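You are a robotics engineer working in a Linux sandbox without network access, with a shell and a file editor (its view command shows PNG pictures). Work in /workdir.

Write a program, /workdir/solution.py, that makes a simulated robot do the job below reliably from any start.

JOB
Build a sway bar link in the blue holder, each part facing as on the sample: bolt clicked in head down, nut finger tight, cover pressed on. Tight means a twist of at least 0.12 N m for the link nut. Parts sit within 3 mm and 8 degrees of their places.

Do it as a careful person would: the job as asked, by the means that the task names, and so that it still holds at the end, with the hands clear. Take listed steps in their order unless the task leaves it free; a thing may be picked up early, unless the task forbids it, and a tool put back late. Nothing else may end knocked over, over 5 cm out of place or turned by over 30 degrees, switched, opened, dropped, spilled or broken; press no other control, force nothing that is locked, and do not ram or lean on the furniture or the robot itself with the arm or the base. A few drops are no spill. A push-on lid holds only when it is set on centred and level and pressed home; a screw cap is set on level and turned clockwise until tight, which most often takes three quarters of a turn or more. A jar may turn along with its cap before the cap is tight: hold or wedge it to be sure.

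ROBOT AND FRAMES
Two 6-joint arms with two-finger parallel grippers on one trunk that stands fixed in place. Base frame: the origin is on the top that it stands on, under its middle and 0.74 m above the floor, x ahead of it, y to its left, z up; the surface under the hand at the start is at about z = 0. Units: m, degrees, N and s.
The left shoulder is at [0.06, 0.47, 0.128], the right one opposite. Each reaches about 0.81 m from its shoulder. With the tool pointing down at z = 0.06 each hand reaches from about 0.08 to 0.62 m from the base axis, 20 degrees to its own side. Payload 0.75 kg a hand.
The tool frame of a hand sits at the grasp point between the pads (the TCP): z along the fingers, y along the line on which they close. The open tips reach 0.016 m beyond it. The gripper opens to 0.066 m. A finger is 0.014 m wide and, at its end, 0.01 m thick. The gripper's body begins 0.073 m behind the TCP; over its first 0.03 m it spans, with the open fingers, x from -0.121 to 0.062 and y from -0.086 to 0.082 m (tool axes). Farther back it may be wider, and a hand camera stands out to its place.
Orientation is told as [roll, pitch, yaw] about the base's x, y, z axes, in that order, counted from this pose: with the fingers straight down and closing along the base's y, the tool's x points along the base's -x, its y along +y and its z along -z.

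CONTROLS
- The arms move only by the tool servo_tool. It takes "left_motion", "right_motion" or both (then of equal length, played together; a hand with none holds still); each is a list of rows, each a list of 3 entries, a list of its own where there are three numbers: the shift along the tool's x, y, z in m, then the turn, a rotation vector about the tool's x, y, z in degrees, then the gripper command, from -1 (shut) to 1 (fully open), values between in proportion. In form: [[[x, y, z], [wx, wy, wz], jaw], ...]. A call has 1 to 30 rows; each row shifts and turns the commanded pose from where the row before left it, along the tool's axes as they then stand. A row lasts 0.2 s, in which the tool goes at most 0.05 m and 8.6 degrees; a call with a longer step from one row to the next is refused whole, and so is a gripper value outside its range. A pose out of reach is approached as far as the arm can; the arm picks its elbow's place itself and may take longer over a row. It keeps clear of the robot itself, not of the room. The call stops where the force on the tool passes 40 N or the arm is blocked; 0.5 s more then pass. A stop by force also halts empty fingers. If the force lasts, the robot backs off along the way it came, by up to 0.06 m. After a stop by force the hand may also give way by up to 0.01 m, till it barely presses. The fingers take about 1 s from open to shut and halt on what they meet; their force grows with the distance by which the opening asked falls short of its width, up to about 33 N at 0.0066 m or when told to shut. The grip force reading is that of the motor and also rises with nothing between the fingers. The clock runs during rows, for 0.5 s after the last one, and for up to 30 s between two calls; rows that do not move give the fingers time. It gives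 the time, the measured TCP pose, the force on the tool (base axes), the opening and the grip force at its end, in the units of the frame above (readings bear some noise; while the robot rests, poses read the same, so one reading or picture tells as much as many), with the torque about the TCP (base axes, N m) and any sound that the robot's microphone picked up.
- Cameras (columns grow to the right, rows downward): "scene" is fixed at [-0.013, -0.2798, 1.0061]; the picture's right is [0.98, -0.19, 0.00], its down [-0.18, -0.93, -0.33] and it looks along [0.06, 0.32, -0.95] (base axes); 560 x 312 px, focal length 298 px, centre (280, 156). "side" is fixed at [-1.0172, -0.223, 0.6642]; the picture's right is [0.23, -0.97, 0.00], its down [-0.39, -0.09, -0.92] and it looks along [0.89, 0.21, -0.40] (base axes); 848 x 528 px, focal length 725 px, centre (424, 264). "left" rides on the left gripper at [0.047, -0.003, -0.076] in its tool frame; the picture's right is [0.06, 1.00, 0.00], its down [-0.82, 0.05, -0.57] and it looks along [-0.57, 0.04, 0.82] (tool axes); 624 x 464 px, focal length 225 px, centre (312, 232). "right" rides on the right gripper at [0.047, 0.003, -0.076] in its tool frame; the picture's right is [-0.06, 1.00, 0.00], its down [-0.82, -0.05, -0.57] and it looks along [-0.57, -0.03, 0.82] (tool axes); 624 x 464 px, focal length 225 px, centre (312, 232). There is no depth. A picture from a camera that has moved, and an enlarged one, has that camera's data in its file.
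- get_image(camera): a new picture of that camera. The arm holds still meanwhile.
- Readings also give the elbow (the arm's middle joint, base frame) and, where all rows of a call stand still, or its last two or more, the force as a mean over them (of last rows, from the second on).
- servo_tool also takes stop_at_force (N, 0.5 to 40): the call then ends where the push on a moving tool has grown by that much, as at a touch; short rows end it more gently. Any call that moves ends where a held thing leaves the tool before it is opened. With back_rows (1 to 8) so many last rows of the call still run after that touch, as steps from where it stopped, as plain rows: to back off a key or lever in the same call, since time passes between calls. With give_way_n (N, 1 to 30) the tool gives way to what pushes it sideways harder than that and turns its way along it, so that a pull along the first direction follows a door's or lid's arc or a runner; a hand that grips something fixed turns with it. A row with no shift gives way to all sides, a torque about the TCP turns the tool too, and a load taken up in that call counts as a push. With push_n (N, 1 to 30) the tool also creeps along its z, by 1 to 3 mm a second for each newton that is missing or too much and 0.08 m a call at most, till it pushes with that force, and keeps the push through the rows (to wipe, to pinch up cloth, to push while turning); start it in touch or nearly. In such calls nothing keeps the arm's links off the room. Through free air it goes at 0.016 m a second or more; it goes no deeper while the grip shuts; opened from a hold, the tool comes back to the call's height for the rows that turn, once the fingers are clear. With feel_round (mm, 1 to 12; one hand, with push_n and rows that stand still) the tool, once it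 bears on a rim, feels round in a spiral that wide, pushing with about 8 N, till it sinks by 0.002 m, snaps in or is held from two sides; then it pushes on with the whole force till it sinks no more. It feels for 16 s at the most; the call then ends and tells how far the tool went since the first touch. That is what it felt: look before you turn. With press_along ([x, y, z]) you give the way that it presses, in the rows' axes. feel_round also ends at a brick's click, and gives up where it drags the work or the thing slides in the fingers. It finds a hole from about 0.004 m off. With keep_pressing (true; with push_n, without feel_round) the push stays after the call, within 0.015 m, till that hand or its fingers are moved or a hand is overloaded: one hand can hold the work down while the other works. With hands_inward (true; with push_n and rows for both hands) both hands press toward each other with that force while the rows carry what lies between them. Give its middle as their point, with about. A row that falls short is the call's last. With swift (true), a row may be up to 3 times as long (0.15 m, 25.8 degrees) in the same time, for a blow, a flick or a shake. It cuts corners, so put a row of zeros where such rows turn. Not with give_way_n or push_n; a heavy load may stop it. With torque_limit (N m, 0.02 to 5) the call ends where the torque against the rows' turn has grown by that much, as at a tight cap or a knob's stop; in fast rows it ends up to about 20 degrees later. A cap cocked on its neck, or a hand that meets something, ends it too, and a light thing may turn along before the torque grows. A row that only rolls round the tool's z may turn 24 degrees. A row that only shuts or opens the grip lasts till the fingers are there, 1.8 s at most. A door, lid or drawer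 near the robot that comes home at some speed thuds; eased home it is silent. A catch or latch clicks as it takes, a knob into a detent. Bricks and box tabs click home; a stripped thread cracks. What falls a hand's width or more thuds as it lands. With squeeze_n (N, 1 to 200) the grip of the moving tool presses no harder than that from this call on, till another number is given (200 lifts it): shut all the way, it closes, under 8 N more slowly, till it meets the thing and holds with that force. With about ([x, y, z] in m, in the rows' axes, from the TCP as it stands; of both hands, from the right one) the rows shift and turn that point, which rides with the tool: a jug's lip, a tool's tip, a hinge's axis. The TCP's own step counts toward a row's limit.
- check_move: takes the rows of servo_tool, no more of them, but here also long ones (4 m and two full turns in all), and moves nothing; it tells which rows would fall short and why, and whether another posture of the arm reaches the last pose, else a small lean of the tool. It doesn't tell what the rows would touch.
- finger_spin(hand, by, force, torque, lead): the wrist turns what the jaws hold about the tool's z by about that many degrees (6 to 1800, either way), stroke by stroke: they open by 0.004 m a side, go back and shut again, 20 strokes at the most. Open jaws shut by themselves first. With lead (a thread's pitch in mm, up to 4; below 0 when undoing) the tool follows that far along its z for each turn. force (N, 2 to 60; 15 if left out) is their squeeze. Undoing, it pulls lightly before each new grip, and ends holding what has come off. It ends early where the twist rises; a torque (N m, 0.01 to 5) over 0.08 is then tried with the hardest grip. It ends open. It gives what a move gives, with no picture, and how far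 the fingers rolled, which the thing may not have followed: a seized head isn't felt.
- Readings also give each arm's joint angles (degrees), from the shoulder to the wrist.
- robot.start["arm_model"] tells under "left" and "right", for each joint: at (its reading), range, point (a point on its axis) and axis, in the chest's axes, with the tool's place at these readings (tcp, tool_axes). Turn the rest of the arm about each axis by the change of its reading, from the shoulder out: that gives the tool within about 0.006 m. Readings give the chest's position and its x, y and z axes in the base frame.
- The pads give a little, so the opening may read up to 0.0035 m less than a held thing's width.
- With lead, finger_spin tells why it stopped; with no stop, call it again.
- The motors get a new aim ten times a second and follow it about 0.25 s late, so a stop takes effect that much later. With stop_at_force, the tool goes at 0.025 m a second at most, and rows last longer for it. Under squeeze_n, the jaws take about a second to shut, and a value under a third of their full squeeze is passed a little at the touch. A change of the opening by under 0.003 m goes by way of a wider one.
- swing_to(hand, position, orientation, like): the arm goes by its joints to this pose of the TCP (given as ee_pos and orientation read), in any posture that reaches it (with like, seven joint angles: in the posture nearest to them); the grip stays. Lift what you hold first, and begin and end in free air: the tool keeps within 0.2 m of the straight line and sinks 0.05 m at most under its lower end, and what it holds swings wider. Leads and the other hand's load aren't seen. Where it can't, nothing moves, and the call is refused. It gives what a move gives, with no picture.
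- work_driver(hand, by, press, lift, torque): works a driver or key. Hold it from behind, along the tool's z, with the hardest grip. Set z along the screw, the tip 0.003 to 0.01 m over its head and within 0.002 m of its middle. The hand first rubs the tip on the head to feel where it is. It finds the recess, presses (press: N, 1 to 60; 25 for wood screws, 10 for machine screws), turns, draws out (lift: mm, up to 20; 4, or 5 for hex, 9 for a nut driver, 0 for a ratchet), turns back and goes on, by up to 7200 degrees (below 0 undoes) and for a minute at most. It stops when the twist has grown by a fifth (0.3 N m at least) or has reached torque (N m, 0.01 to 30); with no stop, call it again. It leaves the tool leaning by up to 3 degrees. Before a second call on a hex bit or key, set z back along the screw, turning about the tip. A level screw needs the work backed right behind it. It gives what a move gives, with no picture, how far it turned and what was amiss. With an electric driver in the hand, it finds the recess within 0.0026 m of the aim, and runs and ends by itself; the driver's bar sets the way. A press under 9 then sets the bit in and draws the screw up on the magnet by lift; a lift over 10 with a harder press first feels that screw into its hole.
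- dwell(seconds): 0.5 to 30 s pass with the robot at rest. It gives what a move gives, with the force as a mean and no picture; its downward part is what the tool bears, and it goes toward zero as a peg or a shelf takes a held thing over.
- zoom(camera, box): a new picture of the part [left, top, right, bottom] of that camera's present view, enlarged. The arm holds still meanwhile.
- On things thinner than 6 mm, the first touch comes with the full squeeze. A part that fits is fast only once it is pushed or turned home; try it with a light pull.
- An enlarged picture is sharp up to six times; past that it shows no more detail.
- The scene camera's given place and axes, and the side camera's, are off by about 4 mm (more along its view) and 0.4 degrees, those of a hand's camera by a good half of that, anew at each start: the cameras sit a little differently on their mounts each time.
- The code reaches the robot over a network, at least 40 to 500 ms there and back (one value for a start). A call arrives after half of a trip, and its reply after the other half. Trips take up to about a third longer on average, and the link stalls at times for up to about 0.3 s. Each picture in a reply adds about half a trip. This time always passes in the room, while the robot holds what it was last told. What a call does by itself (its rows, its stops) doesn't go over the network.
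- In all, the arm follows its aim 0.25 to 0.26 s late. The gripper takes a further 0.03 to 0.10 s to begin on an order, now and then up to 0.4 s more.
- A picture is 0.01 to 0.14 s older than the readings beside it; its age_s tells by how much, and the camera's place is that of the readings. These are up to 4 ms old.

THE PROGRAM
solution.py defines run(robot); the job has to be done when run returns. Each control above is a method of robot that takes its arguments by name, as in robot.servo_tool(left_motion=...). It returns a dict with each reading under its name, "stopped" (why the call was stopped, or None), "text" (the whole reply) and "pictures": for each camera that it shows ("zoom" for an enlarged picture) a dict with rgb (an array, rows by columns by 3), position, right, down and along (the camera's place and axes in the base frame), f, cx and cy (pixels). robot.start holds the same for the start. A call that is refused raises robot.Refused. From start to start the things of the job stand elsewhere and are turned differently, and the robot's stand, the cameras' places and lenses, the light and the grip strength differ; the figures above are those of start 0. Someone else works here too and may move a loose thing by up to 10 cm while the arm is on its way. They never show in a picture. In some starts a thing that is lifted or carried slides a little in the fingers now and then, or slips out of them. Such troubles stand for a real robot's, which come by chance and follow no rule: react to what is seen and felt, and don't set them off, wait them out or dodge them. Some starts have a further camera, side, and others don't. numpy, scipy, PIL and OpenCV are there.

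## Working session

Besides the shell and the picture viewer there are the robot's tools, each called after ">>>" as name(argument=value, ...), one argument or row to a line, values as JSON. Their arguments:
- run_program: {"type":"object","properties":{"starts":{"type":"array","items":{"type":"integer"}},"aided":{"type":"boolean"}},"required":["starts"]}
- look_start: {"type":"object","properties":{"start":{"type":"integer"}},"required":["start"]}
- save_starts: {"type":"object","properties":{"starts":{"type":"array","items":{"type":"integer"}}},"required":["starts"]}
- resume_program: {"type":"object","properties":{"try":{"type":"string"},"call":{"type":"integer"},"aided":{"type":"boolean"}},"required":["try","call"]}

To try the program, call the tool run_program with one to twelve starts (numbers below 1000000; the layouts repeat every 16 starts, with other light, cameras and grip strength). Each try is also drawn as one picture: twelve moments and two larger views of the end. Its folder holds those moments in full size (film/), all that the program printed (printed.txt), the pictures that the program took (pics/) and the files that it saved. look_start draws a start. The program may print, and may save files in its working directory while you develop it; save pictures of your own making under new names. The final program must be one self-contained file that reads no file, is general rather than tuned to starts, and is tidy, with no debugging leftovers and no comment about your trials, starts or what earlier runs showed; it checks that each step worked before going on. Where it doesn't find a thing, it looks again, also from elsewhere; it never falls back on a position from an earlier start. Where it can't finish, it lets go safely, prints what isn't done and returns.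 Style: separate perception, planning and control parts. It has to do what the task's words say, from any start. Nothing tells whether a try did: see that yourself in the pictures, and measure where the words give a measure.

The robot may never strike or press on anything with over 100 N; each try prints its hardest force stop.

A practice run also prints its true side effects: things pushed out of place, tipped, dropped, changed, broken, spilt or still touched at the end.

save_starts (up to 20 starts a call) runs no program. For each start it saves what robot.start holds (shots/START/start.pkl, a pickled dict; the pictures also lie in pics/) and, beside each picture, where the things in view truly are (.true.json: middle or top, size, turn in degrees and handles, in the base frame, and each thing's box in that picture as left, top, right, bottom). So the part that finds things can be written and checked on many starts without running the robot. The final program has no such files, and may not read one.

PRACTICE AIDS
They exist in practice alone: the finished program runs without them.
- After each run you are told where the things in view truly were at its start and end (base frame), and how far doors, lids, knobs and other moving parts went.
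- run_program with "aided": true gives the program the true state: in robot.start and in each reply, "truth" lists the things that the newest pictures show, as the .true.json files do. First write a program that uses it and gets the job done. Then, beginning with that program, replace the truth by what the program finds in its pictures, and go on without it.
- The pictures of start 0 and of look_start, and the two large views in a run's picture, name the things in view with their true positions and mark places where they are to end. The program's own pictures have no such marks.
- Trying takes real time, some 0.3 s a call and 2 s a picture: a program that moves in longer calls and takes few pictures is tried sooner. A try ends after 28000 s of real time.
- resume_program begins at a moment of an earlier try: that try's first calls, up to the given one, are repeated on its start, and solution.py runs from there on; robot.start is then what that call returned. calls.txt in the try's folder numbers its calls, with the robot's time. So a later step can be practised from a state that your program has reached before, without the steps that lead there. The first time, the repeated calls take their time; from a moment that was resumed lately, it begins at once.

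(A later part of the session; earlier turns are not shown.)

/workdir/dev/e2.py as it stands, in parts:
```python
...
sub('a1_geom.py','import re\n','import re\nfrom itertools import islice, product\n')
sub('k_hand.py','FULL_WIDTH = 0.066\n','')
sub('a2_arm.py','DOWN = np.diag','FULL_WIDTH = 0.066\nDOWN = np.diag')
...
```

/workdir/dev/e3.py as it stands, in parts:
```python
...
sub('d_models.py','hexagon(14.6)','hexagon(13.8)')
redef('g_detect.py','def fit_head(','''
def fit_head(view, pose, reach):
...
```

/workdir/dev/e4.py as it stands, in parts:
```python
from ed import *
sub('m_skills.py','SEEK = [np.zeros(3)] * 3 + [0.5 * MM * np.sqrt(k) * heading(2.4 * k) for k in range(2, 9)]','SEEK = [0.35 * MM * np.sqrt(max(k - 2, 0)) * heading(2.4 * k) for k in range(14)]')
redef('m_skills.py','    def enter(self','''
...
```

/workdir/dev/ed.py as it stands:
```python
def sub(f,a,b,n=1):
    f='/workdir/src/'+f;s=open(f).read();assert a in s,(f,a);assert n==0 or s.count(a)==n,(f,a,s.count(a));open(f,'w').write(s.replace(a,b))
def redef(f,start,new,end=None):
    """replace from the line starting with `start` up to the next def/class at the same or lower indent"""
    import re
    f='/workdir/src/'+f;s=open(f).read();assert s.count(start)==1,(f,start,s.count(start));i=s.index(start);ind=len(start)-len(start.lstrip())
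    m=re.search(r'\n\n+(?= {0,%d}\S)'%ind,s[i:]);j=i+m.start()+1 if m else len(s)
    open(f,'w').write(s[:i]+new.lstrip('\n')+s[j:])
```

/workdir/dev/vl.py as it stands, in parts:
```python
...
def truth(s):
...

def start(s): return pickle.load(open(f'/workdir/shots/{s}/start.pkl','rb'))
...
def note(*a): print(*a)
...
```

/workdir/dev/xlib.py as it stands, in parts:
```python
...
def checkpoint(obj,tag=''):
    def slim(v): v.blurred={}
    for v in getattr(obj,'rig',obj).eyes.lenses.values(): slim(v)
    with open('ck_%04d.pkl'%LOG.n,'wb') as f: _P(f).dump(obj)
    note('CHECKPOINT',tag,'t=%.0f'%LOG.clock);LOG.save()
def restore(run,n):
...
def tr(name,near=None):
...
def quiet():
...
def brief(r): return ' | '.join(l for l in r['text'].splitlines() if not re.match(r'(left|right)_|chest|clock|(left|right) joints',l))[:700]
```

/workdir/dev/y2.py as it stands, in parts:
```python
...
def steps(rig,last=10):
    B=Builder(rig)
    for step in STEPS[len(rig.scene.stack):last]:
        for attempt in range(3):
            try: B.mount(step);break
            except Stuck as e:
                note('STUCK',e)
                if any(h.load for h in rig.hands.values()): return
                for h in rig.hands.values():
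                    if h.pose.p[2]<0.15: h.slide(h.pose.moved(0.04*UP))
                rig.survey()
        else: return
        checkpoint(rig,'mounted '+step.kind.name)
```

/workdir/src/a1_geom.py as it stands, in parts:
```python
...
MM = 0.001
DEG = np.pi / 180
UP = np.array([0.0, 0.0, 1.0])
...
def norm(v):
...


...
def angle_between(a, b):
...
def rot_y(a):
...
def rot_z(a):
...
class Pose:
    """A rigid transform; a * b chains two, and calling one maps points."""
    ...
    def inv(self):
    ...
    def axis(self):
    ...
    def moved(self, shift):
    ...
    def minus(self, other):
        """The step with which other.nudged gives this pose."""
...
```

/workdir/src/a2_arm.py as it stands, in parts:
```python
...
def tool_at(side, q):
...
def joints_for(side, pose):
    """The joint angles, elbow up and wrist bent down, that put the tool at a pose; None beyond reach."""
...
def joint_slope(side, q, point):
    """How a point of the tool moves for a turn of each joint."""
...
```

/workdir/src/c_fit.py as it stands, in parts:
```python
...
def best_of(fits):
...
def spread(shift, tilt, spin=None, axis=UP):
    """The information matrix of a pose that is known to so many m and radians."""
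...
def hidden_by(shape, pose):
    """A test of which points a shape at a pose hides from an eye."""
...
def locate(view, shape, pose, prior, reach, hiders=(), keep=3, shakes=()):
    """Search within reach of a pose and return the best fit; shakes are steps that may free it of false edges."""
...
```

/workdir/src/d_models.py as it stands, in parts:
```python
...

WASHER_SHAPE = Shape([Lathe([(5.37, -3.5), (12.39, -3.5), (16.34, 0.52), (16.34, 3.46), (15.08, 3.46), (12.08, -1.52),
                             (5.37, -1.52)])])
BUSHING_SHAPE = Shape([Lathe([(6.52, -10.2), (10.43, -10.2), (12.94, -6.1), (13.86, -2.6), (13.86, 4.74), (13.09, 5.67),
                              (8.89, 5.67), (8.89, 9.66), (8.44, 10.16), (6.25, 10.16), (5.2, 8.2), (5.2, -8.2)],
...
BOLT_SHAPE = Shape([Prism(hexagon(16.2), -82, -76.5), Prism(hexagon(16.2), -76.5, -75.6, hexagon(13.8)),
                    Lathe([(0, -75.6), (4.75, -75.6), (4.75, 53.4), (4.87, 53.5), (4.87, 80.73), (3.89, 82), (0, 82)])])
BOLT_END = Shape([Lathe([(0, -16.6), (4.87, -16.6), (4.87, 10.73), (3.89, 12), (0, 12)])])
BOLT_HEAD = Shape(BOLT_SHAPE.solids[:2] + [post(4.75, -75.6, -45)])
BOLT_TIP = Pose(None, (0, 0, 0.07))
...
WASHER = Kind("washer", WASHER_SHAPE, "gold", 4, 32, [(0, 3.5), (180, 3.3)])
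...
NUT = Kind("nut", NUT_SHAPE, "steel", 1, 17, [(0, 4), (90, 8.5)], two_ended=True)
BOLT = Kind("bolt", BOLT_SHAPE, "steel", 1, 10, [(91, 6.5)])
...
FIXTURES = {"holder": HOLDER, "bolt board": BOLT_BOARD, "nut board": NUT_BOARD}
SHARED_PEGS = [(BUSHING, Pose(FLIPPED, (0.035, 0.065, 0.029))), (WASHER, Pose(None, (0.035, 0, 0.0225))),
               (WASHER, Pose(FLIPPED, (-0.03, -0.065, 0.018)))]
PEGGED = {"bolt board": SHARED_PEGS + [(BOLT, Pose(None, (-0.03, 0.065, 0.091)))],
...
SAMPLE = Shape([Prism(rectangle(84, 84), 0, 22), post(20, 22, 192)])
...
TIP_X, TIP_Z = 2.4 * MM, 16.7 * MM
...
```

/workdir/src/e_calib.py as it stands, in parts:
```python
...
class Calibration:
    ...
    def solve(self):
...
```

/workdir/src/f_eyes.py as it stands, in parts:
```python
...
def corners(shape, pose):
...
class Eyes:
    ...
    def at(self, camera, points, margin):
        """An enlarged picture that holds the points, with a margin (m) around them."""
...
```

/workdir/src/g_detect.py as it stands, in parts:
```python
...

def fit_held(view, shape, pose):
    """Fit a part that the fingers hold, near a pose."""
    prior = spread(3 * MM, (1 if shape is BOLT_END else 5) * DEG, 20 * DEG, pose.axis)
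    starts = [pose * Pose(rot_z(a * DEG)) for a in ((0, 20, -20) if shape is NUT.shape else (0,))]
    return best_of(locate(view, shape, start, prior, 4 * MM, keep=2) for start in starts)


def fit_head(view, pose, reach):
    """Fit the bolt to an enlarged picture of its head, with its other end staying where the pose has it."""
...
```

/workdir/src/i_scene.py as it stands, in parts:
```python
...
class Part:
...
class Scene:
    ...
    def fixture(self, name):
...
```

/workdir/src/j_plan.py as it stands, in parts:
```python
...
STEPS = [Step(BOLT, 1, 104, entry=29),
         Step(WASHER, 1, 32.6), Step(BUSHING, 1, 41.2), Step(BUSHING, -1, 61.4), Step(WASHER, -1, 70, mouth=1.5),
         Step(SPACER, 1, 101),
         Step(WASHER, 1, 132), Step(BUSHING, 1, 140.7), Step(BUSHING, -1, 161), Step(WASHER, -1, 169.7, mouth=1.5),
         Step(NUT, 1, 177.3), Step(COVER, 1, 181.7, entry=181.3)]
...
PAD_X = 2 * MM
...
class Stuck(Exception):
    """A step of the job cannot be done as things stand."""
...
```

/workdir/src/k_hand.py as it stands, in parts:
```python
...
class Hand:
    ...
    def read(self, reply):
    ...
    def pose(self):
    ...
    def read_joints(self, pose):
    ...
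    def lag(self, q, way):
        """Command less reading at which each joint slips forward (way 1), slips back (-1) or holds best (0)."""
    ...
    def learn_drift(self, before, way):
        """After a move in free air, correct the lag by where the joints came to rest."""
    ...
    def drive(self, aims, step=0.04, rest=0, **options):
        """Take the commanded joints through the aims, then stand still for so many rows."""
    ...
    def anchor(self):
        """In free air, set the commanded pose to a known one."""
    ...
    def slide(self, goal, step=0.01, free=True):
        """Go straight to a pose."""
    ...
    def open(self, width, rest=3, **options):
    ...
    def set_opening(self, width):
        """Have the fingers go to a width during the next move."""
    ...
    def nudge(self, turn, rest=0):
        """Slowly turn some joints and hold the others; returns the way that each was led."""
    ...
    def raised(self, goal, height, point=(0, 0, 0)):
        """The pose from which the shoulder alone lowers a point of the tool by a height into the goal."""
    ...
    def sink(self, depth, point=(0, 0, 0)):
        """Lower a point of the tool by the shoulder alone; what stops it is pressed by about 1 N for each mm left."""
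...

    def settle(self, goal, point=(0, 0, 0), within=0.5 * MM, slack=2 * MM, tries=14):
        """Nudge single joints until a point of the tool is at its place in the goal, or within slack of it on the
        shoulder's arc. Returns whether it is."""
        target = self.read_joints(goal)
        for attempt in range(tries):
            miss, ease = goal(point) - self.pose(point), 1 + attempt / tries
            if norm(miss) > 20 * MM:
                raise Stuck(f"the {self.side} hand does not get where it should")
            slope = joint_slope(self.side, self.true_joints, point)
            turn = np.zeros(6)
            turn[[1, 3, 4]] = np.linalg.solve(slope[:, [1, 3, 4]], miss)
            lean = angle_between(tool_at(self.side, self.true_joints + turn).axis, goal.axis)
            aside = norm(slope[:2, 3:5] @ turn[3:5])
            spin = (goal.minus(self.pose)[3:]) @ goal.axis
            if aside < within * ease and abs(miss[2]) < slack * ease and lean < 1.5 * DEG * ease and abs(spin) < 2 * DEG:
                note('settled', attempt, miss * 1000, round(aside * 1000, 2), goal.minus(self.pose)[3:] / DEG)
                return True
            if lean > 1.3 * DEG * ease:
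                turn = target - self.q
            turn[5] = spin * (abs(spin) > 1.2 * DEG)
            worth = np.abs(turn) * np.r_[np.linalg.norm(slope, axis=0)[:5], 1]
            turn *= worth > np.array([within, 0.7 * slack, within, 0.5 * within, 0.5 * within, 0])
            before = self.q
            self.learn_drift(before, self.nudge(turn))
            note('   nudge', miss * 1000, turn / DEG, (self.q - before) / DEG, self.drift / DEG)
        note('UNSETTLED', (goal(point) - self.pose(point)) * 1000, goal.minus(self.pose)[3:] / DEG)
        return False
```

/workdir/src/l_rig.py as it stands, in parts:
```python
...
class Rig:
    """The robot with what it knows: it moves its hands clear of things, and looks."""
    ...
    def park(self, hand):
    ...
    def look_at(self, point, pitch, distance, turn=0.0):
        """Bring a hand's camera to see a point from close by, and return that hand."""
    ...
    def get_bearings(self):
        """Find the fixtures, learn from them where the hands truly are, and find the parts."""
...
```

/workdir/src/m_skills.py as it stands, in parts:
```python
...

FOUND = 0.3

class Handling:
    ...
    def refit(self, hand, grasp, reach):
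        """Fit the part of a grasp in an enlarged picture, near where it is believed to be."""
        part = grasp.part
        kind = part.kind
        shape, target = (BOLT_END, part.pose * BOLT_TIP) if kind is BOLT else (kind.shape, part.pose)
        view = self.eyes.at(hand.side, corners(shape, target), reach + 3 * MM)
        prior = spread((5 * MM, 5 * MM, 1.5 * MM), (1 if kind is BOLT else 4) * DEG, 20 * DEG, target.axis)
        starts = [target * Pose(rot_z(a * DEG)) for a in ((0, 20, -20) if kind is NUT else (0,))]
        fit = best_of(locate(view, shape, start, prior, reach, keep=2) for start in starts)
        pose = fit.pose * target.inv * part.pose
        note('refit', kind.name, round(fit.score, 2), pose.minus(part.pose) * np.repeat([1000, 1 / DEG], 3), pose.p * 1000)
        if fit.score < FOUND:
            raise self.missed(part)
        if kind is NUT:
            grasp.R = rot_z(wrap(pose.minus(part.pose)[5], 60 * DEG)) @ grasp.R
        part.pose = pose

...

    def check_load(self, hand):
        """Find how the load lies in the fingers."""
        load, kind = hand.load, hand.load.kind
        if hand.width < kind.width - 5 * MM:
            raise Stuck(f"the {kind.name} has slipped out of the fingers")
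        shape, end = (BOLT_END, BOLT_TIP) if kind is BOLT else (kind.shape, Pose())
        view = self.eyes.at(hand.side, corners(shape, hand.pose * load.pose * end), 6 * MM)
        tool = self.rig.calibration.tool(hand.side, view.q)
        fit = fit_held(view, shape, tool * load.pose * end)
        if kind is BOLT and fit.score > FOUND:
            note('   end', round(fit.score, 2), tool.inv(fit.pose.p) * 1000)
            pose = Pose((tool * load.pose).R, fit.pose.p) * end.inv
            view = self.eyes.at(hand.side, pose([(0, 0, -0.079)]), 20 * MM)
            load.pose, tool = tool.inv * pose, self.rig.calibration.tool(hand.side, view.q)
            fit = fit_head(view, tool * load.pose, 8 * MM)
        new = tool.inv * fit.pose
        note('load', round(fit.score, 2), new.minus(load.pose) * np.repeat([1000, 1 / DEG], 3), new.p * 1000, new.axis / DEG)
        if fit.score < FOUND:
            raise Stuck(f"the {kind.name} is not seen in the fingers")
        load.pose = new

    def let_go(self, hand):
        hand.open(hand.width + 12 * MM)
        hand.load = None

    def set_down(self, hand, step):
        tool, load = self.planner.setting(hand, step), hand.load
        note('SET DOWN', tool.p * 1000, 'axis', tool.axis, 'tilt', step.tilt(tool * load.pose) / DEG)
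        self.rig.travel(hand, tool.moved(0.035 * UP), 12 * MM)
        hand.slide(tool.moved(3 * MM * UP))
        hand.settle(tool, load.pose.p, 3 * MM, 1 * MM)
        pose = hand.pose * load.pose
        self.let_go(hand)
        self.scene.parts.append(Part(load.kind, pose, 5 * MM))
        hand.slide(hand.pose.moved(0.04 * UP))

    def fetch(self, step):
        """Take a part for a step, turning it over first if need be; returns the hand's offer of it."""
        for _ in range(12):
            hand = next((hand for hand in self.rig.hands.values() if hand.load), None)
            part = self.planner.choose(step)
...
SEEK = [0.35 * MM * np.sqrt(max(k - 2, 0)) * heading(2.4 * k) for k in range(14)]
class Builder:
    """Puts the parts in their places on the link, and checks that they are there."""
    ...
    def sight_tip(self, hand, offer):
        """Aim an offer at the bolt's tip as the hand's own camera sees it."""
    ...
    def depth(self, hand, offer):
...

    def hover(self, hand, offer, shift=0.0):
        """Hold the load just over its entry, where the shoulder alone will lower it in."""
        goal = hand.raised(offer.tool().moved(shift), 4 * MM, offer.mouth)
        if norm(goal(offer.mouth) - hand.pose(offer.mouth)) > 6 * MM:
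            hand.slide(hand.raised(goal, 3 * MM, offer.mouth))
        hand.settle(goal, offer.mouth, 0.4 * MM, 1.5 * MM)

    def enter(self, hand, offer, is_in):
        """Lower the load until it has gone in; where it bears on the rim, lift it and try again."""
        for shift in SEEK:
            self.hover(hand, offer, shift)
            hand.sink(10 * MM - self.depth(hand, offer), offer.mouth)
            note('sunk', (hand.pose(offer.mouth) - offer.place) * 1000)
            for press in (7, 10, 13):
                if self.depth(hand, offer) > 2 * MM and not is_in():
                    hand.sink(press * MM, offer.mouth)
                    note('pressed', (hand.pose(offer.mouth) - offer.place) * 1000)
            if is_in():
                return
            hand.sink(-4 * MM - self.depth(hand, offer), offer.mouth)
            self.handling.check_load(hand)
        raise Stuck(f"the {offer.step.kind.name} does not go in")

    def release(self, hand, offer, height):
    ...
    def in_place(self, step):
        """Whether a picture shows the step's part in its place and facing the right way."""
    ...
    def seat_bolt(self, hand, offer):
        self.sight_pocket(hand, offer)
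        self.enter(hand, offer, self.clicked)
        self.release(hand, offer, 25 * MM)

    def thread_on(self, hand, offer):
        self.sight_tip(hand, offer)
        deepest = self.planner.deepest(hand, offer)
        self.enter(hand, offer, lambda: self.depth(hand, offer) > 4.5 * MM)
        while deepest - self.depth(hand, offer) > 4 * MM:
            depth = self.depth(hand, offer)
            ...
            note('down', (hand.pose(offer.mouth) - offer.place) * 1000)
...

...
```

```bash
cd /workdir/dev; python3 - <<'E'
from ed import *
import re
s=open('../src/d_models.py').read()
def scaled(s,name,k):
    i=s.index(name+' = ');j=s.index(')]',i)
    return s[:i]+re.sub(r'-?\d+\.\d+',lambda m:'%g'%round(float(m.group())*k,2),s[i:j])+s[j:]
s=scaled(s,'WASHER_SHAPE',1.017);s=scaled(s,'BUSHING_SHAPE',1.014)
s=s.replace('(4.87, -16.6), (4.87, 10.73), (3.89, 12)','(4.9, -16.6), (4.9, 10.73), (3.92, 12)').replace('(4.87, 53.5), (4.87, 80.73), (3.89, 82)','(4.9, 53.5), (4.9, 80.73), (3.92, 82)')
s=s.replace('(0.035, 0.065, 0.029)','(0.035, 0.065, 0.0293)').replace('(-0.03, -0.065, 0.018)','(-0.03, -0.065, 0.0176)')
open('../src/d_models.py','w').write(s)

redef('k_hand.py','    def settle(','''
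    def settle(self, goal, point=(0, 0, 0), within=0.5 * MM, slack=2 * MM, tries=14):
        """Nudge single joints until a point of the tool is at its place in the goal, or within slack of it on the
        shoulder's arc. Returns how many nudges that took."""
        target = self.read_joints(goal)
        for attempt in range(tries):
            miss, ease = goal(point) - self.pose(point), 1 + attempt / tries
            if norm(miss) > 20 * MM:
                raise Stuck(f"the {self.side} hand does not get where it should")
            slope = joint_slope(self.side, self.true_joints, point)
            turn = np.zeros(6)
            turn[[1, 3, 4]] = np.linalg.solve(slope[:, [1, 3, 4]], miss)
            lean = angle_between(tool_at(self.side, self.true_joints + turn).axis, goal.axis)
            aside = norm(slope[:2, 3:5] @ turn[3:5])
            spin = (goal.minus(self.pose)[3:]) @ goal.axis
            if aside < within * ease and abs(miss[2]) < slack * ease and lean < 1.5 * DEG * ease and abs(spin) < 2 * DEG:
                note('settled', attempt, miss * 1000, round(aside * 1000, 2), goal.minus(self.pose)[3:] / DEG)
                return attempt
            if lean > 1.3 * DEG * ease:
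                turn = target - self.q
            turn[5] = spin * (abs(spin) > 1.2 * DEG)
            worth = np.abs(turn) * np.r_[np.linalg.norm(slope, axis=0)[:5], 1]
            turn *= worth > np.array([within, 0.7 * slack, within, 0.5 * within, 0.5 * within, 0])
            before = self.q
            self.learn_drift(before, self.nudge(turn))
            note('   nudge', miss * 1000, turn / DEG, (self.q - before) / DEG, self.drift / DEG)
        note('UNSETTLED', (goal(point) - self.pose(point)) * 1000, goal.minus(self.pose)[3:] / DEG)
        return tries

    def rise(self, height):
        """Go straight up, from wherever the arm may be in touch."""
        self.slide(self.pose.moved(height * UP), free=False)
        if self.adrift:
            self.anchor()

    def spin(self, degrees, **options):
        """Turn what lies between the fingers, stroke by stroke; returns what the robot tells of it."""
        reply = self.read(self.link("finger_spin", hand=self.side, by=degrees, **options))
        self.set_opening(self.width)
        self.aim, self.adrift = self.q + self.lag(self.q, 0), True
        return reply
''')

sub('g_detect.py','''def fit_held(view, shape, pose):
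    """Fit a part that the fingers hold, near a pose."""
    prior = spread(3 * MM, (1 if shape is BOLT_END else 5) * DEG, 20 * DEG, pose.axis)
    starts = [pose * Pose(rot_z(a * DEG)) for a in ((0, 20, -20) if shape is NUT.shape else (0,))]
    return best_of(locate(view, shape, start, prior, 4 * MM, keep=2) for start in starts)
''','''def spins(shape, pose):
    """A pose, and for the nut's corners some more that are turned about its axis."""
    return [pose * Pose(rot_z(a * DEG)) for a in ((0, 20, -20) if shape is NUT.shape else (0,))]


def fit_held(view, shape, pose, hiders=()):
    """Fit a part that the fingers hold, near a pose."""
    prior = spread(3 * MM, (1 if shape is BOLT_END else 5) * DEG, 20 * DEG, pose.axis)
    return best_of(locate(view, shape, start, prior, 4 * MM, hiders, keep=2) for start in spins(shape, pose))


def fit_swivelled(view, kind, pose, pivot, hiders=()):
    """Fit a part that may have slid in the fingers and turned by any angle about the line between them."""
    def attempt(start):
        return locate(view, kind.shape, start, spread(5 * MM, 10 * DEG, 20 * DEG, start.axis), 9 * MM, hiders, keep=1)
    angles = np.arange(0, 180 if kind in (NUT,) else 360, 15) * DEG
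    fits = [attempt(pivot * Pose(rot_y(angle)) * pivot.inv * pose) for angle in angles]
    return best_of(fit_held(view, kind.shape, fit.pose, hiders) for fit in sorted(fits, key=lambda fit: -fit.score)[:3])
''')

redef('m_skills.py','    def check_load(','''
    def check_load(self, hand):
        """Find how the load lies in the fingers; returns by what angle it has turned there."""
        load, kind = hand.load, hand.load.kind
        if hand.width < kind.width - 5 * MM:
            hand.load = None
            raise Stuck(f"the {kind.name} has slipped out of the fingers")
        before = load.pose
        fit, tool = self.sight_bolt(hand) if kind is BOLT else self.sight_load(hand)
        new = tool.inv * fit.pose
        note('load', round(fit.score, 2), new.minus(before) * np.repeat([1000, 1 / DEG], 3), new.p * 1000, new.axis / DEG)
        if fit.score < FOUND:
            raise Stuck(f"the {kind.name} is not seen in the fingers")
        load.pose = new
        return angle_between(new.axis, before.axis)

    def sight_load(self, hand):
        load, kind = hand.load, hand.load.kind
        hiders = [hidden_by(BOLT.shape, part.pose) for part in self.scene.stack[:1]]
        view = self.eyes.at(hand.side, corners(kind.shape, hand.pose * load.pose), 6 * MM)
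        fit = fit_held(view, kind.shape, hand.pose * load.pose, hiders)
        if fit.score < SURE:
            note('   unsure', round(fit.score, 2))
            pivot = hand.pose * Pose(None, (PAD_X, 0, min(load.pose.p[2], TIP_Z - 4 * MM)))
            fit = best_of([fit, fit_swivelled(view, kind, hand.pose * load.pose, pivot, hiders)])
        return fit, hand.pose

    def sight_bolt(self, hand):
        load = hand.load
        view = self.eyes.at(hand.side, corners(BOLT_END, hand.pose * load.pose * BOLT_TIP), 6 * MM)
        fit = fit_held(view, BOLT_END, hand.pose * load.pose * BOLT_TIP)
        if fit.score > FOUND:
            note('   end', round(fit.score, 2), hand.pose.inv(fit.pose.p) * 1000)
            held = Pose(load.pose.R, hand.pose.inv(fit.pose.p)) * BOLT_TIP.inv
            for reach in (8 * MM, 30 * MM):
                view = self.eyes.at(hand.side, (hand.pose * held)([(0, 0, -0.079)]), 12 * MM + reach)
                fit = fit_head(view, hand.pose * held, reach)
                if fit.score > FOUND:
                    break
        return fit, hand.pose
''')
sub('m_skills.py','FOUND = 0.3','FOUND, SURE = 0.3, 0.5')
sub('m_skills.py','''        starts = [target * Pose(rot_z(a * DEG)) for a in ((0, 20, -20) if kind is NUT else (0,))]
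        fit = best_of(locate(view, shape, start, prior, reach, keep=2) for start in starts)
''','''        fit = best_of(locate(view, shape, start, prior, reach, keep=2) for start in spins(shape, target))
''')
redef('m_skills.py','    def hover(','''
    def hover(self, hand, offer, shift=0.0):
        """Hold the load just over its entry, where the shoulder alone will lower it in."""
        for looks in range(4):
            goal = hand.raised(offer.tool().moved(shift), 4 * MM, offer.mouth)
            if norm(goal(offer.mouth) - hand.pose(offer.mouth)) > 6 * MM:
                hand.slide(hand.raised(goal, 3 * MM, offer.mouth))
            if not hand.settle(goal, offer.mouth, (0.65 if looks else 0.4) * MM, (2 if looks else 1.5) * MM) and looks:
                return
            self.keep_hold(hand)

    def keep_hold(self, hand):
        if self.handling.check_load(hand) > 8 * DEG:
            raise Stuck(f"the {hand.load.kind.name} has turned in the fingers")
''')
redef('m_skills.py','    def enter(','''
    def enter(self, hand, offer, is_in, presses):
        """Lower the load until it has gone in; where it bears on the rim, lift it and try again."""
        for shift in SEEK:
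            self.hover(hand, offer, shift)
            hand.sink(6 * MM - self.depth(hand, offer), offer.mouth)
            note('sunk', (hand.pose(offer.mouth) - offer.place) * 1000)
            for press in presses:
                if self.depth(hand, offer) > 2 * MM and not is_in():
                    hand.sink(press * MM, offer.mouth)
                    note('pressed', press, (hand.pose(offer.mouth) - offer.place) * 1000, hand.force)
            if is_in():
                return
            hand.sink(-4 * MM - self.depth(hand, offer), offer.mouth)
            self.keep_hold(hand)
        raise Stuck(f"the {offer.step.kind.name} does not go in")
''')
sub('m_skills.py','self.enter(hand, offer, self.clicked)','self.enter(hand, offer, self.clicked, (7, 10, 13))')
sub('m_skills.py','''        self.enter(hand, offer, lambda: self.depth(hand, offer) > 4.5 * MM)
''','''        self.enter(hand, offer, lambda: self.depth(hand, offer) > 7 * MM, (6, 7, 9))
        self.keep_hold(hand)
''')
E
grep -n "WASHER_SHAPE =" -A5 ../src/d_models.py
cat > y3.py <<'E'
def sample_pic(rig):
    if rig.scene.sample is None: note('NO SAMPLE');return
    try:
        h=rig.look_at(rig.scene.sample+0.1*UP,40*DEG,0.16);rig.eyes.at(h.side,[rig.scene.sample,rig.scene.sample+0.19*UP],15*MM);note('SAMPLEPIC')
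    except Stuck as e: note('sample',e)
def nut_cover(rig,variant):
    B=Builder(rig);sc=rig.scene
    hand,offer=B.handling.fetch(STEPS[10]);side=hand.side
    note('OFFER',side,offer.cost,joints_for(side,offer.tool())/DEG)
    B.sight_tip(hand,offer)
    pos=lambda: (hand.pose(offer.mouth)-offer.place)*1000
    def pic():
        v=rig.eyes.at(hand.side,corners(WASHER.shape,Pose(None,offer.place)),2*MM);note('   pic',pos(),tr('link nut'),tr('cover'),tr('link bolt'))
    B.hover(hand,offer);pic()
    hand.sink(5*MM-B.depth(hand,offer),offer.mouth);note('sunk',pos(),hand.force);pic()
    if variant:
        for k in range(2):
            hand.drive([hand.aim+np.eye(6)[5]*min(70*DEG,(160*DEG-hand.aim[5]))],0.04);note('turned',pos(),hand.force);pic()
    for k in range(5):
        r=hand.spin(900,lead=1.5,torque=0.2)
        note(r['clock'],brief(r),hand.q/DEG,hand.width,hand.force,r[side+'_wrist_torque'],[k for k in r if not k.startswith(('left','right'))]);pic()
    hand.load=None;sc.stack.append(Part(NUT,offer.seat,0.0));hand.open(hand.width+8*MM);hand.rise(30*MM)
    checkpoint(rig,'nut')
    B.in_place(STEPS[10])
    hand,offer=B.handling.fetch(STEPS[11]);side=hand.side
    note('OFFER',side,offer.cost,joints_for(side,offer.tool())/DEG)
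    B.sight_tip(hand,offer)
    goal=hand.raised(offer.tool(),9*MM,offer.mouth);hand.slide(hand.raised(goal,3*MM,offer.mouth));hand.settle(goal,offer.mouth,0.4*MM,1.5*MM);B.keep_hold(hand);hand.settle(goal,offer.mouth,0.6*MM,1.5*MM)
    n=len(rig.link.sounds)
    for d in (0,4,8,11,14,18,23,29):
        hand.sink(d*MM-B.depth(hand,offer),offer.mouth);note('sink',d,pos(),hand.force);pic()
        if len(rig.link.sounds)>n: break
    B.release(hand,offer,20*MM);B.in_place(STEPS[11]);note(tr('cover'),tr('link nut'))
    for h in rig.hands.values(): rig.park(h)
def main(robot):
    quiet();rig=Rig(robot);rig.get_bearings();sc=rig.scene
    note({k:sc.fixture(k).p*1000 for k in sc.fixtures},rig.calibration.footing['right']*1000)
    sample_pic(rig)
    steps(rig)
    if len(sc.stack)==10: nut_cover(rig,sc.fixture('holder').p[1]>0.02)
E
sed -i 's/                if any(h.load for h in rig.hands.values()): return/                if any(h.load for h in rig.hands.values()):\n                    for h in rig.hands.values():\n                        if h.load: h.rise(15*MM)\n                    continue/; s/if h.pose.p\[2\]<0.15: h.slide(h.pose.moved(0.04\*UP))/if h.pose.p[2]<0.15 or h.adrift: h.rise(0.04)/' y2.py; ./mk.sh y2.py y3.py; python3 - <<'E'
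exec(open('/workdir/dev/vl.py').read())
for s in range(16): print(s,[ (t['name'][:6],[round(x*1000) for x in t['centre'][:2]],t.get('tilt')) for t in truth(s) if t['name'] in('black spacer','yellow nut cover','link nut') or (t['name']=='red bushing' and abs(t['centre'][2]-0.029)>0.002)])
E
```

```text
17:WASHER_SHAPE = Shape([Lathe([(5.46, -3.56), (12.6, -3.56), (16.62, 0.53), (16.62, 3.52), (15.34, 3.52), (12.29, -1.55),
18-                             (5.46, -1.55)])])
19-BUSHING_SHAPE = Shape([Lathe([(6.61, -10.34), (10.58, -10.34), (13.12, -6.19), (14.05, -2.64), (14.05, 4.81), (13.27, 5.75),
20-                              (9.01, 5.75), (9.01, 9.8), (8.56, 10.3), (6.34, 10.3), (5.27, 8.31), (5.27, -8.31)],
21-                             crease=48 * DEG)])
22-SPACER_SHAPE = Shape([Lathe([(5.39, -27.5), (7.56, -27.5), (8.02, -26.9), (8.02, 26.9), (7.56, 27.5), (5.39, 27.5)])])
0 [('red bu', [-71, 221], 90), ('black ', [97, -28], 0), ('red bu', [56, -181], 0), ('link n', [34, -319], 0), ('yellow', [74, -344], 0)]
1 [('red bu', [-13, -219], 0), ('black ', [151, -88], 0), ('red bu', [8, 307], 0), ('link n', [148, 229], 0), ('yellow', [222, 51], 0)]
2 [('red bu', [158, 321], 67), ('black ', [201, 361], 0), ('red bu', [252, 42], 0), ('link n', [27, -225], 0), ('yellow', [149, 29], 0)]
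3 [('red bu', [153, -316], 0), ('black ', [-3, -195], 0), ('red bu', [297, 276], 0), ('link n', [244, 257], 0), ('yellow', [31, 301], 0)]
4 [('red bu', [-32, -180], 0), ('black ', [272, -338], 0), ('red bu', [98, 289], 180), ('link n', [148, 200], 0), ('yellow', [104, -34], 0)]
5 [('red bu', [140, 189], 28), ('black ', [200, -63], 90), ('red bu', [211, -313], 0), ('link n', [44, -278], 0), ('yellow', [246, -66], 0)]
6 [('red bu', [92, 324], 0), ('black ', [133, 20], 0), ('red bu', [39, -249], 0), ('link n', [94, -139], 0), ('yellow', [-22, -108], 0)]
7 [('red bu', [87, 220], 67), ('black ', [215, -86], 0), ('red bu', [91, -87], 0), ('link n', [26, -307], 0), ('yellow', [115, -155], 0)]
8 [('red bu', [216, -16], 0), ('black ', [282, 77], 0), ('red bu', [159, 124], 0), ('link n', [57, -221], 0), ('yellow', [289, -134], 0)]
9 [('red bu', [273, 50], 0), ('black ', [219, -94], 0), ('red bu', [98, 46], 180), ('link n', [10, -231], 0), ('yellow', [254, -148], 0)]
10 [('red bu', [325, 345], 180), ('black ', [194, 39], 0), ('red bu', [137, 27], 0), ('link n', [100, -205], 0), ('yellow', [211, -12], 0)]
11 [('red bu', [199, 47], 0), ('black ', [122, 62], 0), ('red bu', [221, -84], 0), ('link n', [98, -278], 0), ('yellow', [14, -312], 0)]
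12 [('red bu', [258, 123], 0), ('black ', [56, 61], 90), ('red bu', [189, -185], 25), ('link n', [93, -218], 0), ('yellow', [329, 107], 0)]
13 [('red bu', [256, 5], 0), ('black ', [140, -95], 0), ('red bu', [92, -344], 0), ('link n', [67, -253], 0), ('yellow', [203, 28], 0)]
14 [('red bu', [72, 319], 0), ('black ', [140, -15], 0), ('red bu', [114, -71], 0), ('link n', [5, -229], 0), ('yellow', [222, -174], 0)]
15 [('red bu', [0, 246], 0), ('black ', [50, 343], 90), ('red bu', [264, -66], 0), ('link n', [-20, -164], 0), ('yellow', [-20, -270], 0)]
```

>>> run_program(
  starts=[49,51,46,43],
  aided=true,
)

```text
start 49: the program ran to its end; ended at 540 s after 341 calls; force stops 0; side effects: none; picture: runs/029_start49/film.png
truly, at the start (base frame, m): dished washer middle [0.177, -0.175, 0.023], turned 97.0 degrees; red bushing middle [-0.013, -0.219, 0.01], turned -97.0 degrees; red bushing middle [0.151, 0.164, 0.029], turned 92.0 degrees; dished washer middle [0.018, 0.223, 0.018], turned 92.0 degrees; black spacer middle [0.151, -0.088, 0.028], turned 28.0 degrees; dished washer middle [0.086, 0.161, 0.023], turned 92.0 degrees; red bushing middle [0.008, 0.307, 0.01], turned 73.0 degrees; red bushing middle [0.112, -0.183, 0.029], turned 97.0 degrees; dished washer middle [0.249, -0.231, 0.018], turned 97.0 degrees; long link bolt middle [0.121, -0.248, 0.091], turned 97.0 degrees; link nut middle [0.148, 0.229, 0.023], turned 92.0 degrees; yellow nut cover middle [0.222, 0.051, 0.009], turned 139.0 degrees; bolt board middle [0.181, -0.21, 0.017], turned 97.0 degrees; nut board middle [0.084, 0.196, 0.013], turned 92.0 degrees
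truly, at the end (base frame, m): dished washer middle [0.13, 0.0, 0.032], turned 135.0 degrees; red bushing middle [0.131, 0.0, 0.041], turned -128.0 degrees; red bushing middle [0.151, 0.164, 0.029], turned 92.0 degrees; dished washer middle [0.018, 0.223, 0.018], turned 92.0 degrees; black spacer middle [0.129, 0.0, 0.101], turned 37.0 degrees; dished washer middle [0.086, 0.161, 0.023], turned 92.0 degrees; red bushing middle [0.008, 0.307, 0.01], turned 73.0 degrees; red bushing middle [0.13, 0.001, 0.061], turned 98.0 degrees; dished washer middle [0.13, 0.0, 0.07], turned 133.0 degrees; long link bolt middle [0.13, 0.0, 0.104], turned 91.0 degrees; link nut middle [0.148, 0.229, 0.023], turned 92.0 degrees; yellow nut cover middle [0.222, 0.051, 0.009], turned 139.0 degrees; bolt board middle [0.181, -0.211, 0.017], turned 97.0 degrees; nut board middle [0.084, 0.196, 0.013], turned 92.0 degrees

start 51: the program ran to its end; ended at 638 s after 364 calls; force stops 0; side effects: none; picture: runs/029_start51/film.png
truly, at the start (base frame, m): dished washer middle [0.198, -0.151, 0.023], turned 77.0 degrees; red bushing middle [0.153, -0.316, 0.01], turned -149.0 degrees; red bushing middle [0.251, 0.193, 0.029], turned 97.0 degrees; dished washer middle [0.115, 0.242, 0.018], turned 97.0 degrees; black spacer middle [-0.003, -0.195, 0.028], turned -174.0 degrees; dished washer middle [0.187, 0.185, 0.023], turned 97.0 degrees; red bushing middle [0.297, 0.276, 0.01], turned 24.0 degrees; red bushing middle [0.134, -0.137, 0.029], turned 77.0 degrees; dished washer middle [0.247, -0.228, 0.018], turned 77.0 degrees; long link bolt middle [0.12, -0.2, 0.091], turned 77.0 degrees; link nut middle [0.244, 0.257, 0.023], turned 97.0 degrees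; yellow nut cover middle [0.031, 0.301, 0.009], turned -62.0 degrees; nut board middle [0.183, 0.22, 0.013], turned 97.0 degrees; bolt board middle [0.19, -0.185, 0.017], turned 77.0 degrees
truly, at the end (base frame, m): dished washer middle [0.13, 0.0, 0.033], turned 82.0 degrees; red bushing middle [0.153, -0.316, 0.01], turned -149.0 degrees; red bushing middle [0.251, 0.193, 0.029], turned 97.0 degrees; dished washer middle [0.114, 0.242, 0.018], turned 97.0 degrees; black spacer middle [-0.003, -0.195, 0.028], turned -174.0 degrees; dished washer middle [0.186, 0.185, 0.023], turned 97.0 degrees; red bushing middle [0.13, 0.0, 0.041], turned -54.0 degrees; red bushing middle [0.13, 0.0, 0.062], turned 82.0 degrees; dished washer middle [0.13, 0.0, 0.071], turned 110.0 degrees; long link bolt middle [0.13, 0.0, 0.104], turned 90.0 degrees; link nut middle [0.243, 0.257, 0.023], turned 97.0 degrees; yellow nut cover middle [0.031, 0.301, 0.009], turned -62.0 degrees; sample sign middle [-0.09, 0.215, 0.023], turned 90.0 degrees; sample link middle [-0.09, 0.09, 0.094], turned 90.0 degrees; nut board middle [0.182, 0.22, 0.013], turned 97.0 degrees; washer fluid jug middle [-0.29, 0.47, 0.135], turned 98.0 degrees

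start 46: the program ran to its end; ended at 977 s after 450 calls; force stops 0; side effects: none; picture: runs/029_start46/film.png
truly, at the start (base frame, m): dished washer middle [0.266, 0.187, 0.023], turned -51.0 degrees; red bushing middle [0.072, 0.319, 0.01], turned 166.0 degrees; red bushing middle [0.018, -0.165, 0.029], turned -101.0 degrees; dished washer middle [0.132, -0.254, 0.018], turned -101.0 degrees; black spacer middle [0.14, -0.015, 0.036], turned 151.0 degrees; dished washer middle [0.081, -0.178, 0.023], turned -101.0 degrees; red bushing middle [0.114, -0.071, 0.01], turned -174.0 degrees; red bushing middle [0.317, 0.227, 0.029], turned -51.0 degrees; dished washer middle [0.175, 0.197, 0.018], turned -51.0 degrees; long link bolt middle [0.277, 0.278, 0.091], turned -51.0 degrees; link nut middle [0.005, -0.229, 0.023], turned -101.0 degrees; yellow nut cover middle [0.222, -0.174, 0.009], turned 76.0 degrees; sample link middle [0.34, -0.09, 0.094], turned -90.0 degrees; sample sign middle [0.34, -0.215, 0.023], turned -90.0 degrees; bolt board middle [0.244, 0.214, 0.017], turned -51.0 degrees; nut board middle [0.074, -0.212, 0.013], turned -101.0 degrees
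truly, at the end (base frame, m): dished washer middle [0.12, 0.0, 0.032], turned -104.0 degrees; red bushing middle [0.12, -0.001, 0.141], turned -129.0 degrees; red bushing middle [0.12, 0.0, 0.161], turned -119.0 degrees; dished washer middle [0.12, 0.001, 0.17], turned -91.0 degrees; black spacer middle [0.12, 0.0, 0.101], turned -21.0 degrees; dished washer middle [0.12, 0.0, 0.132], turned -123.0 degrees; red bushing middle [0.12, 0.0, 0.041], turned 152.0 degrees; red bushing middle [0.12, -0.001, 0.061], turned -81.0 degrees; dished washer middle [0.12, 0.0, 0.07], turned -58.0 degrees; long link bolt middle [0.12, 0.0, 0.104], turned -89.0 degrees; link nut middle [0.12, 0.0, 0.186], turned 70.0 degrees; yellow nut cover middle [0.12, 0.0, 0.191], turned 80.0 degrees; washer fluid jug middle [0.54, -0.47, 0.135], turned -82.0 degrees; grease tube middle [0.54, 0.36, 0.075], turned -96.0 degrees; sample sign middle [0.34, -0.215, 0.023], turned -90.0 degrees; bolt board middle [0.244, 0.215, 0.017], turned -51.0 degrees

start 43: the program ran to its end; ended at 609 s after 310 calls; force stops 0; side effects: link spacer is still touched; picture: runs/029_start43/film.png
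truly, at the start (base frame, m): dished washer middle [0.095, 0.136, 0.023], turned -79.0 degrees; red bushing middle [0.199, 0.047, 0.01], turned -39.0 degrees; red bushing middle [0.095, -0.213, 0.029], turned -87.0 degrees; dished washer middle [0.228, -0.272, 0.018], turned -87.0 degrees; black spacer middle [0.122, 0.062, 0.028], turned 163.0 degrees; dished washer middle [0.16, -0.21, 0.023], turned -87.0 degrees; red bushing middle [0.221, -0.084, 0.01], turned 170.0 degrees; red bushing middle [0.158, 0.148, 0.029], turned -79.0 degrees; dished washer middle [0.019, 0.187, 0.018], turned -79.0 degrees; long link bolt middle [0.146, 0.211, 0.091], turned -79.0 degrees; link nut middle [0.098, -0.278, 0.023], turned -87.0 degrees; yellow nut cover middle [0.014, -0.312, 0.009], turned -126.0 degrees; sample link middle [0.34, -0.14, 0.094], turned -90.0 degrees; sample sign middle [0.34, -0.265, 0.023], turned -90.0 degrees; nut board middle [0.161, -0.245, 0.013], turned -87.0 degrees; bolt board middle [0.088, 0.17, 0.017], turned -79.0 degrees
truly, at the end (base frame, m): dished washer middle [0.121, -0.05, 0.033], turned -83.0 degrees; red bushing middle [0.12, -0.049, 0.041], turned -13.0 degrees; red bushing middle [0.095, -0.213, 0.029], turned -87.0 degrees; dished washer middle [0.228, -0.272, 0.018], turned -87.0 degrees; black spacer middle [0.119, -0.05, 0.23], turned 145.0 degrees; dished washer middle [0.16, -0.21, 0.023], turned -87.0 degrees; red bushing middle [0.221, -0.084, 0.01], turned 170.0 degrees; red bushing middle [0.12, -0.05, 0.062], turned -83.0 degrees; dished washer middle [0.12, -0.05, 0.071], turned -48.0 degrees; long link bolt middle [0.12, -0.05, 0.104], turned -89.0 degrees; link nut middle [0.098, -0.278, 0.023], turned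 -87.0 degrees; yellow nut cover middle [0.014, -0.312, 0.009], turned -126.0 degrees; sample link middle [0.34, -0.14, 0.094], turned -90.0 degrees; nut board middle [0.161, -0.245, 0.013], turned -87.0 degrees; bolt board middle [0.088, 0.171, 0.017], turned -79.0 degrees; washer fluid jug middle [0.54, -0.52, 0.135], turned -82.0 degrees
```

```bash
cd /workdir/runs; for r in 029_*; do echo == $r; grep -E 'STUCK|STOPPED|UNSET|unsure|Trace|Error|SAMPLE|REFUSED' $r/notes.txt | cut -c1-250; grep -E 'sunk|pressed|held|SEATED' $r/notes.txt | sed -E 's/\[[0-9]+\] //; s/CHECKPOINT//; s/ +/ /g; s/(pressed [0-9]+ \[[^]]*\]).*/\1/; s/(SEATED) [a-z]+ ([0-9.]+ \[[^]]*\]).*/S \2/' | tr '\n' ' ' | sed 's/ held/\n held/g' | cut -c1-260 | head -11; echo; done
```

```text
== 029_start43
[70] SAMPLEPIC
[277]    unsure 0.47
[281]    unsure 0.48
[281] STUCK the spacer has turned in the fingers
[284]    unsure 0.48
[292]    unsure 0.49
[292] STUCK the spacer has turned in the fingers
[295]    unsure 0.48
[300]    unsure 0.49
[309]    unsure 0.5
[309] STUCK the spacer has turned in the fingers

 held bolt t=175 sunk [-0.57 0.7 -1.9 ] sunk [-0.55 0.44 -4.75] pressed 7 [-0.15 0.7 -5.95] 
 held washer t=258 sunk [-0.56 -1.3 -2.72] pressed 6 [-0.57 -1.46 -3.82] pressed 7 [-0.68 -1.21 -9.66] S 0.78 [1.22 1.63 0.16] 
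 held bushing t=338 sunk [ 0.61 0.73 -2.92] pressed 6 [-0.03 1.46 -8.98] S 0.64 [0.43 2.07 0.88] 
 held bushing t=401 sunk [-0.03 0.8 -3.28] pressed 6 [-0.14 0.82 -6.7 ] pressed 7 [ -0.26 0.76 -11.03] S 0.77 [0.72 1.17 0.76] 
 held washer t=471 sunk [-0.18 -1.32 -5.89] pressed 6 [ 0.01 -1.11 -12.44] S 0.77 [-0.04 2.02 0.79] 
 held spacer t=542 
 held spacer t=563 
 held spacer t=582 sunk [ 0.26 -0.48 -1.38] 

== 029_start46
[51] SAMPLEPIC
[131] UNSETTLED [-0.2  -1.29 -4.31] [-0.22 -0.29  0.54]
[235]    unsure 0.38

 held bolt t=162 sunk [-0.46 1.46 -4.44] pressed 7 [-1.08 1.49 -6. ] 
 held washer t=219 sunk [ 0.39 -0.81 -4.87] pressed 6 [ 0.4 -0.82 -8.41] S 0.74 [ 0.48 -1.42 0.41] 
 held bushing t=298 sunk [ 0.23 0.83 -7.18] S 0.65 [0.37 0.87 1.06] 
 held bushing t=356 sunk [ 0.68 0.27 -8.41] S 0.76 [ 0.34 -1.63 0.67] 
 held washer t=406 sunk [ 0.4 -0.76 -5.13] pressed 6 [ 0.68 -0.49 -10.11] S 0.75 [ 0.85 -1.04 0.58] 
 held spacer t=499 sunk [-0.23 -0. -6.16] pressed 6 [ -0.55 0.14 -14.04] S 0.74 [-0.65 2.17 0.02] 
 held washer t=563 sunk [ 0.44 0.72 -8.58] S 0.78 [-0.36 0.65 0.43] 
 held bushing t=627 sunk [ 0.37 -0.18 -7.71] S 0.67 [-0.3 -1.37 0.12] 
 held bushing t=710 sunk [ 0.36 0.58 -5.24] pressed 6 [ 0.21 0.76 -11.15] S 0.74 [-0.27 0.96 0.57] 
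 held washer t=764 sunk [ 0.12 0.7 -7.53] S 0.7 [-0.52 1.38 0.77] sunk [-0.28 -0.12 -2.6 ] [ -1.6 -12.5 2.3] S 0.21 [-3.26 2.14 5.09] S 0.27 [-1.38 -0.56 -4.49] 

== 029_start49
[72] NO SAMPLE
[134]    unsure 0.39
[243] STUCK a spacer is not where it was seen
[298] STUCK a washer is not where it was seen
[313] STUCK a washer is not where it was seen
[328] STUCK a washer is not where it was seen

 held bolt t=158 sunk [ 0.58 -0.72 -4.44] pressed 7 [ 0.92 -1.77 -6.47] 
 held washer t=222 sunk [ 0.26 0.74 -5.38] pressed 6 [ 0.14 1.04 -10.28] S 0.76 [ 1.33 1.3 -0.21] 
 held bushing t=276 sunk [ 0.24 0.52 -3.51] pressed 6 [ 0.31 0.57 -7.52] S 0.64 [1.88 0.46 0.5 ] 
 held bushing t=317 sunk [ 0.28 -0.79 -5.68] pressed 6 [ 0.15 -0.97 -12.43] S 0.72 [ 1.66 1.15 -0.03] 
 held washer t=371 sunk [-0.54 0.69 -4.43] pressed 6 [ -0.66 0.9 -10.16] S 0.71 [1.14 0.85 0.44] 
 held spacer t=453 sunk [-0.06 0.38 -5.45] pressed 6 [-0.12 0.15 -9.87] S 0.56 [ 0.29 2.02 -1.47] 

== 029_start51
[77] SAMPLEPIC
[247] STUCK no spacer is found
[286] STUCK no spacer is found
[325] STUCK no spacer is found

 held bolt t=190 sunk [ 0.62 -0.13 -3.42] pressed 7 [ 0.4 -0.41 -4.82] pressed 10 [ 0.87 -0.18 -5.62] 
 held washer t=255 sunk [ 0.13 -0.14 -6.05] pressed 6 [ 0.1 0.02 -11.56] S 0.8 [1.06 2.03 0.31] 
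 held bushing t=329 sunk [ 0.13 -0.54 -5.94] pressed 6 [ -0.02 -0.34 -13.76] S 0.64 [ 0.63 -1.08 1.14] 
 held bushing t=389 sunk [-0.05 -1.02 -3.09] pressed 6 [ 0. -0.91 -7.45] S 0.76 [ 0.39 -1.81 1.05] 
 held washer t=449 sunk [ 0.1 1.32 -2.04] pressed 6 [ 0.29 1.33 -5.95] pressed 7 [ 0.17 1.21 -10.26] S 0.77 [0.4 1.61 1.04] 
```

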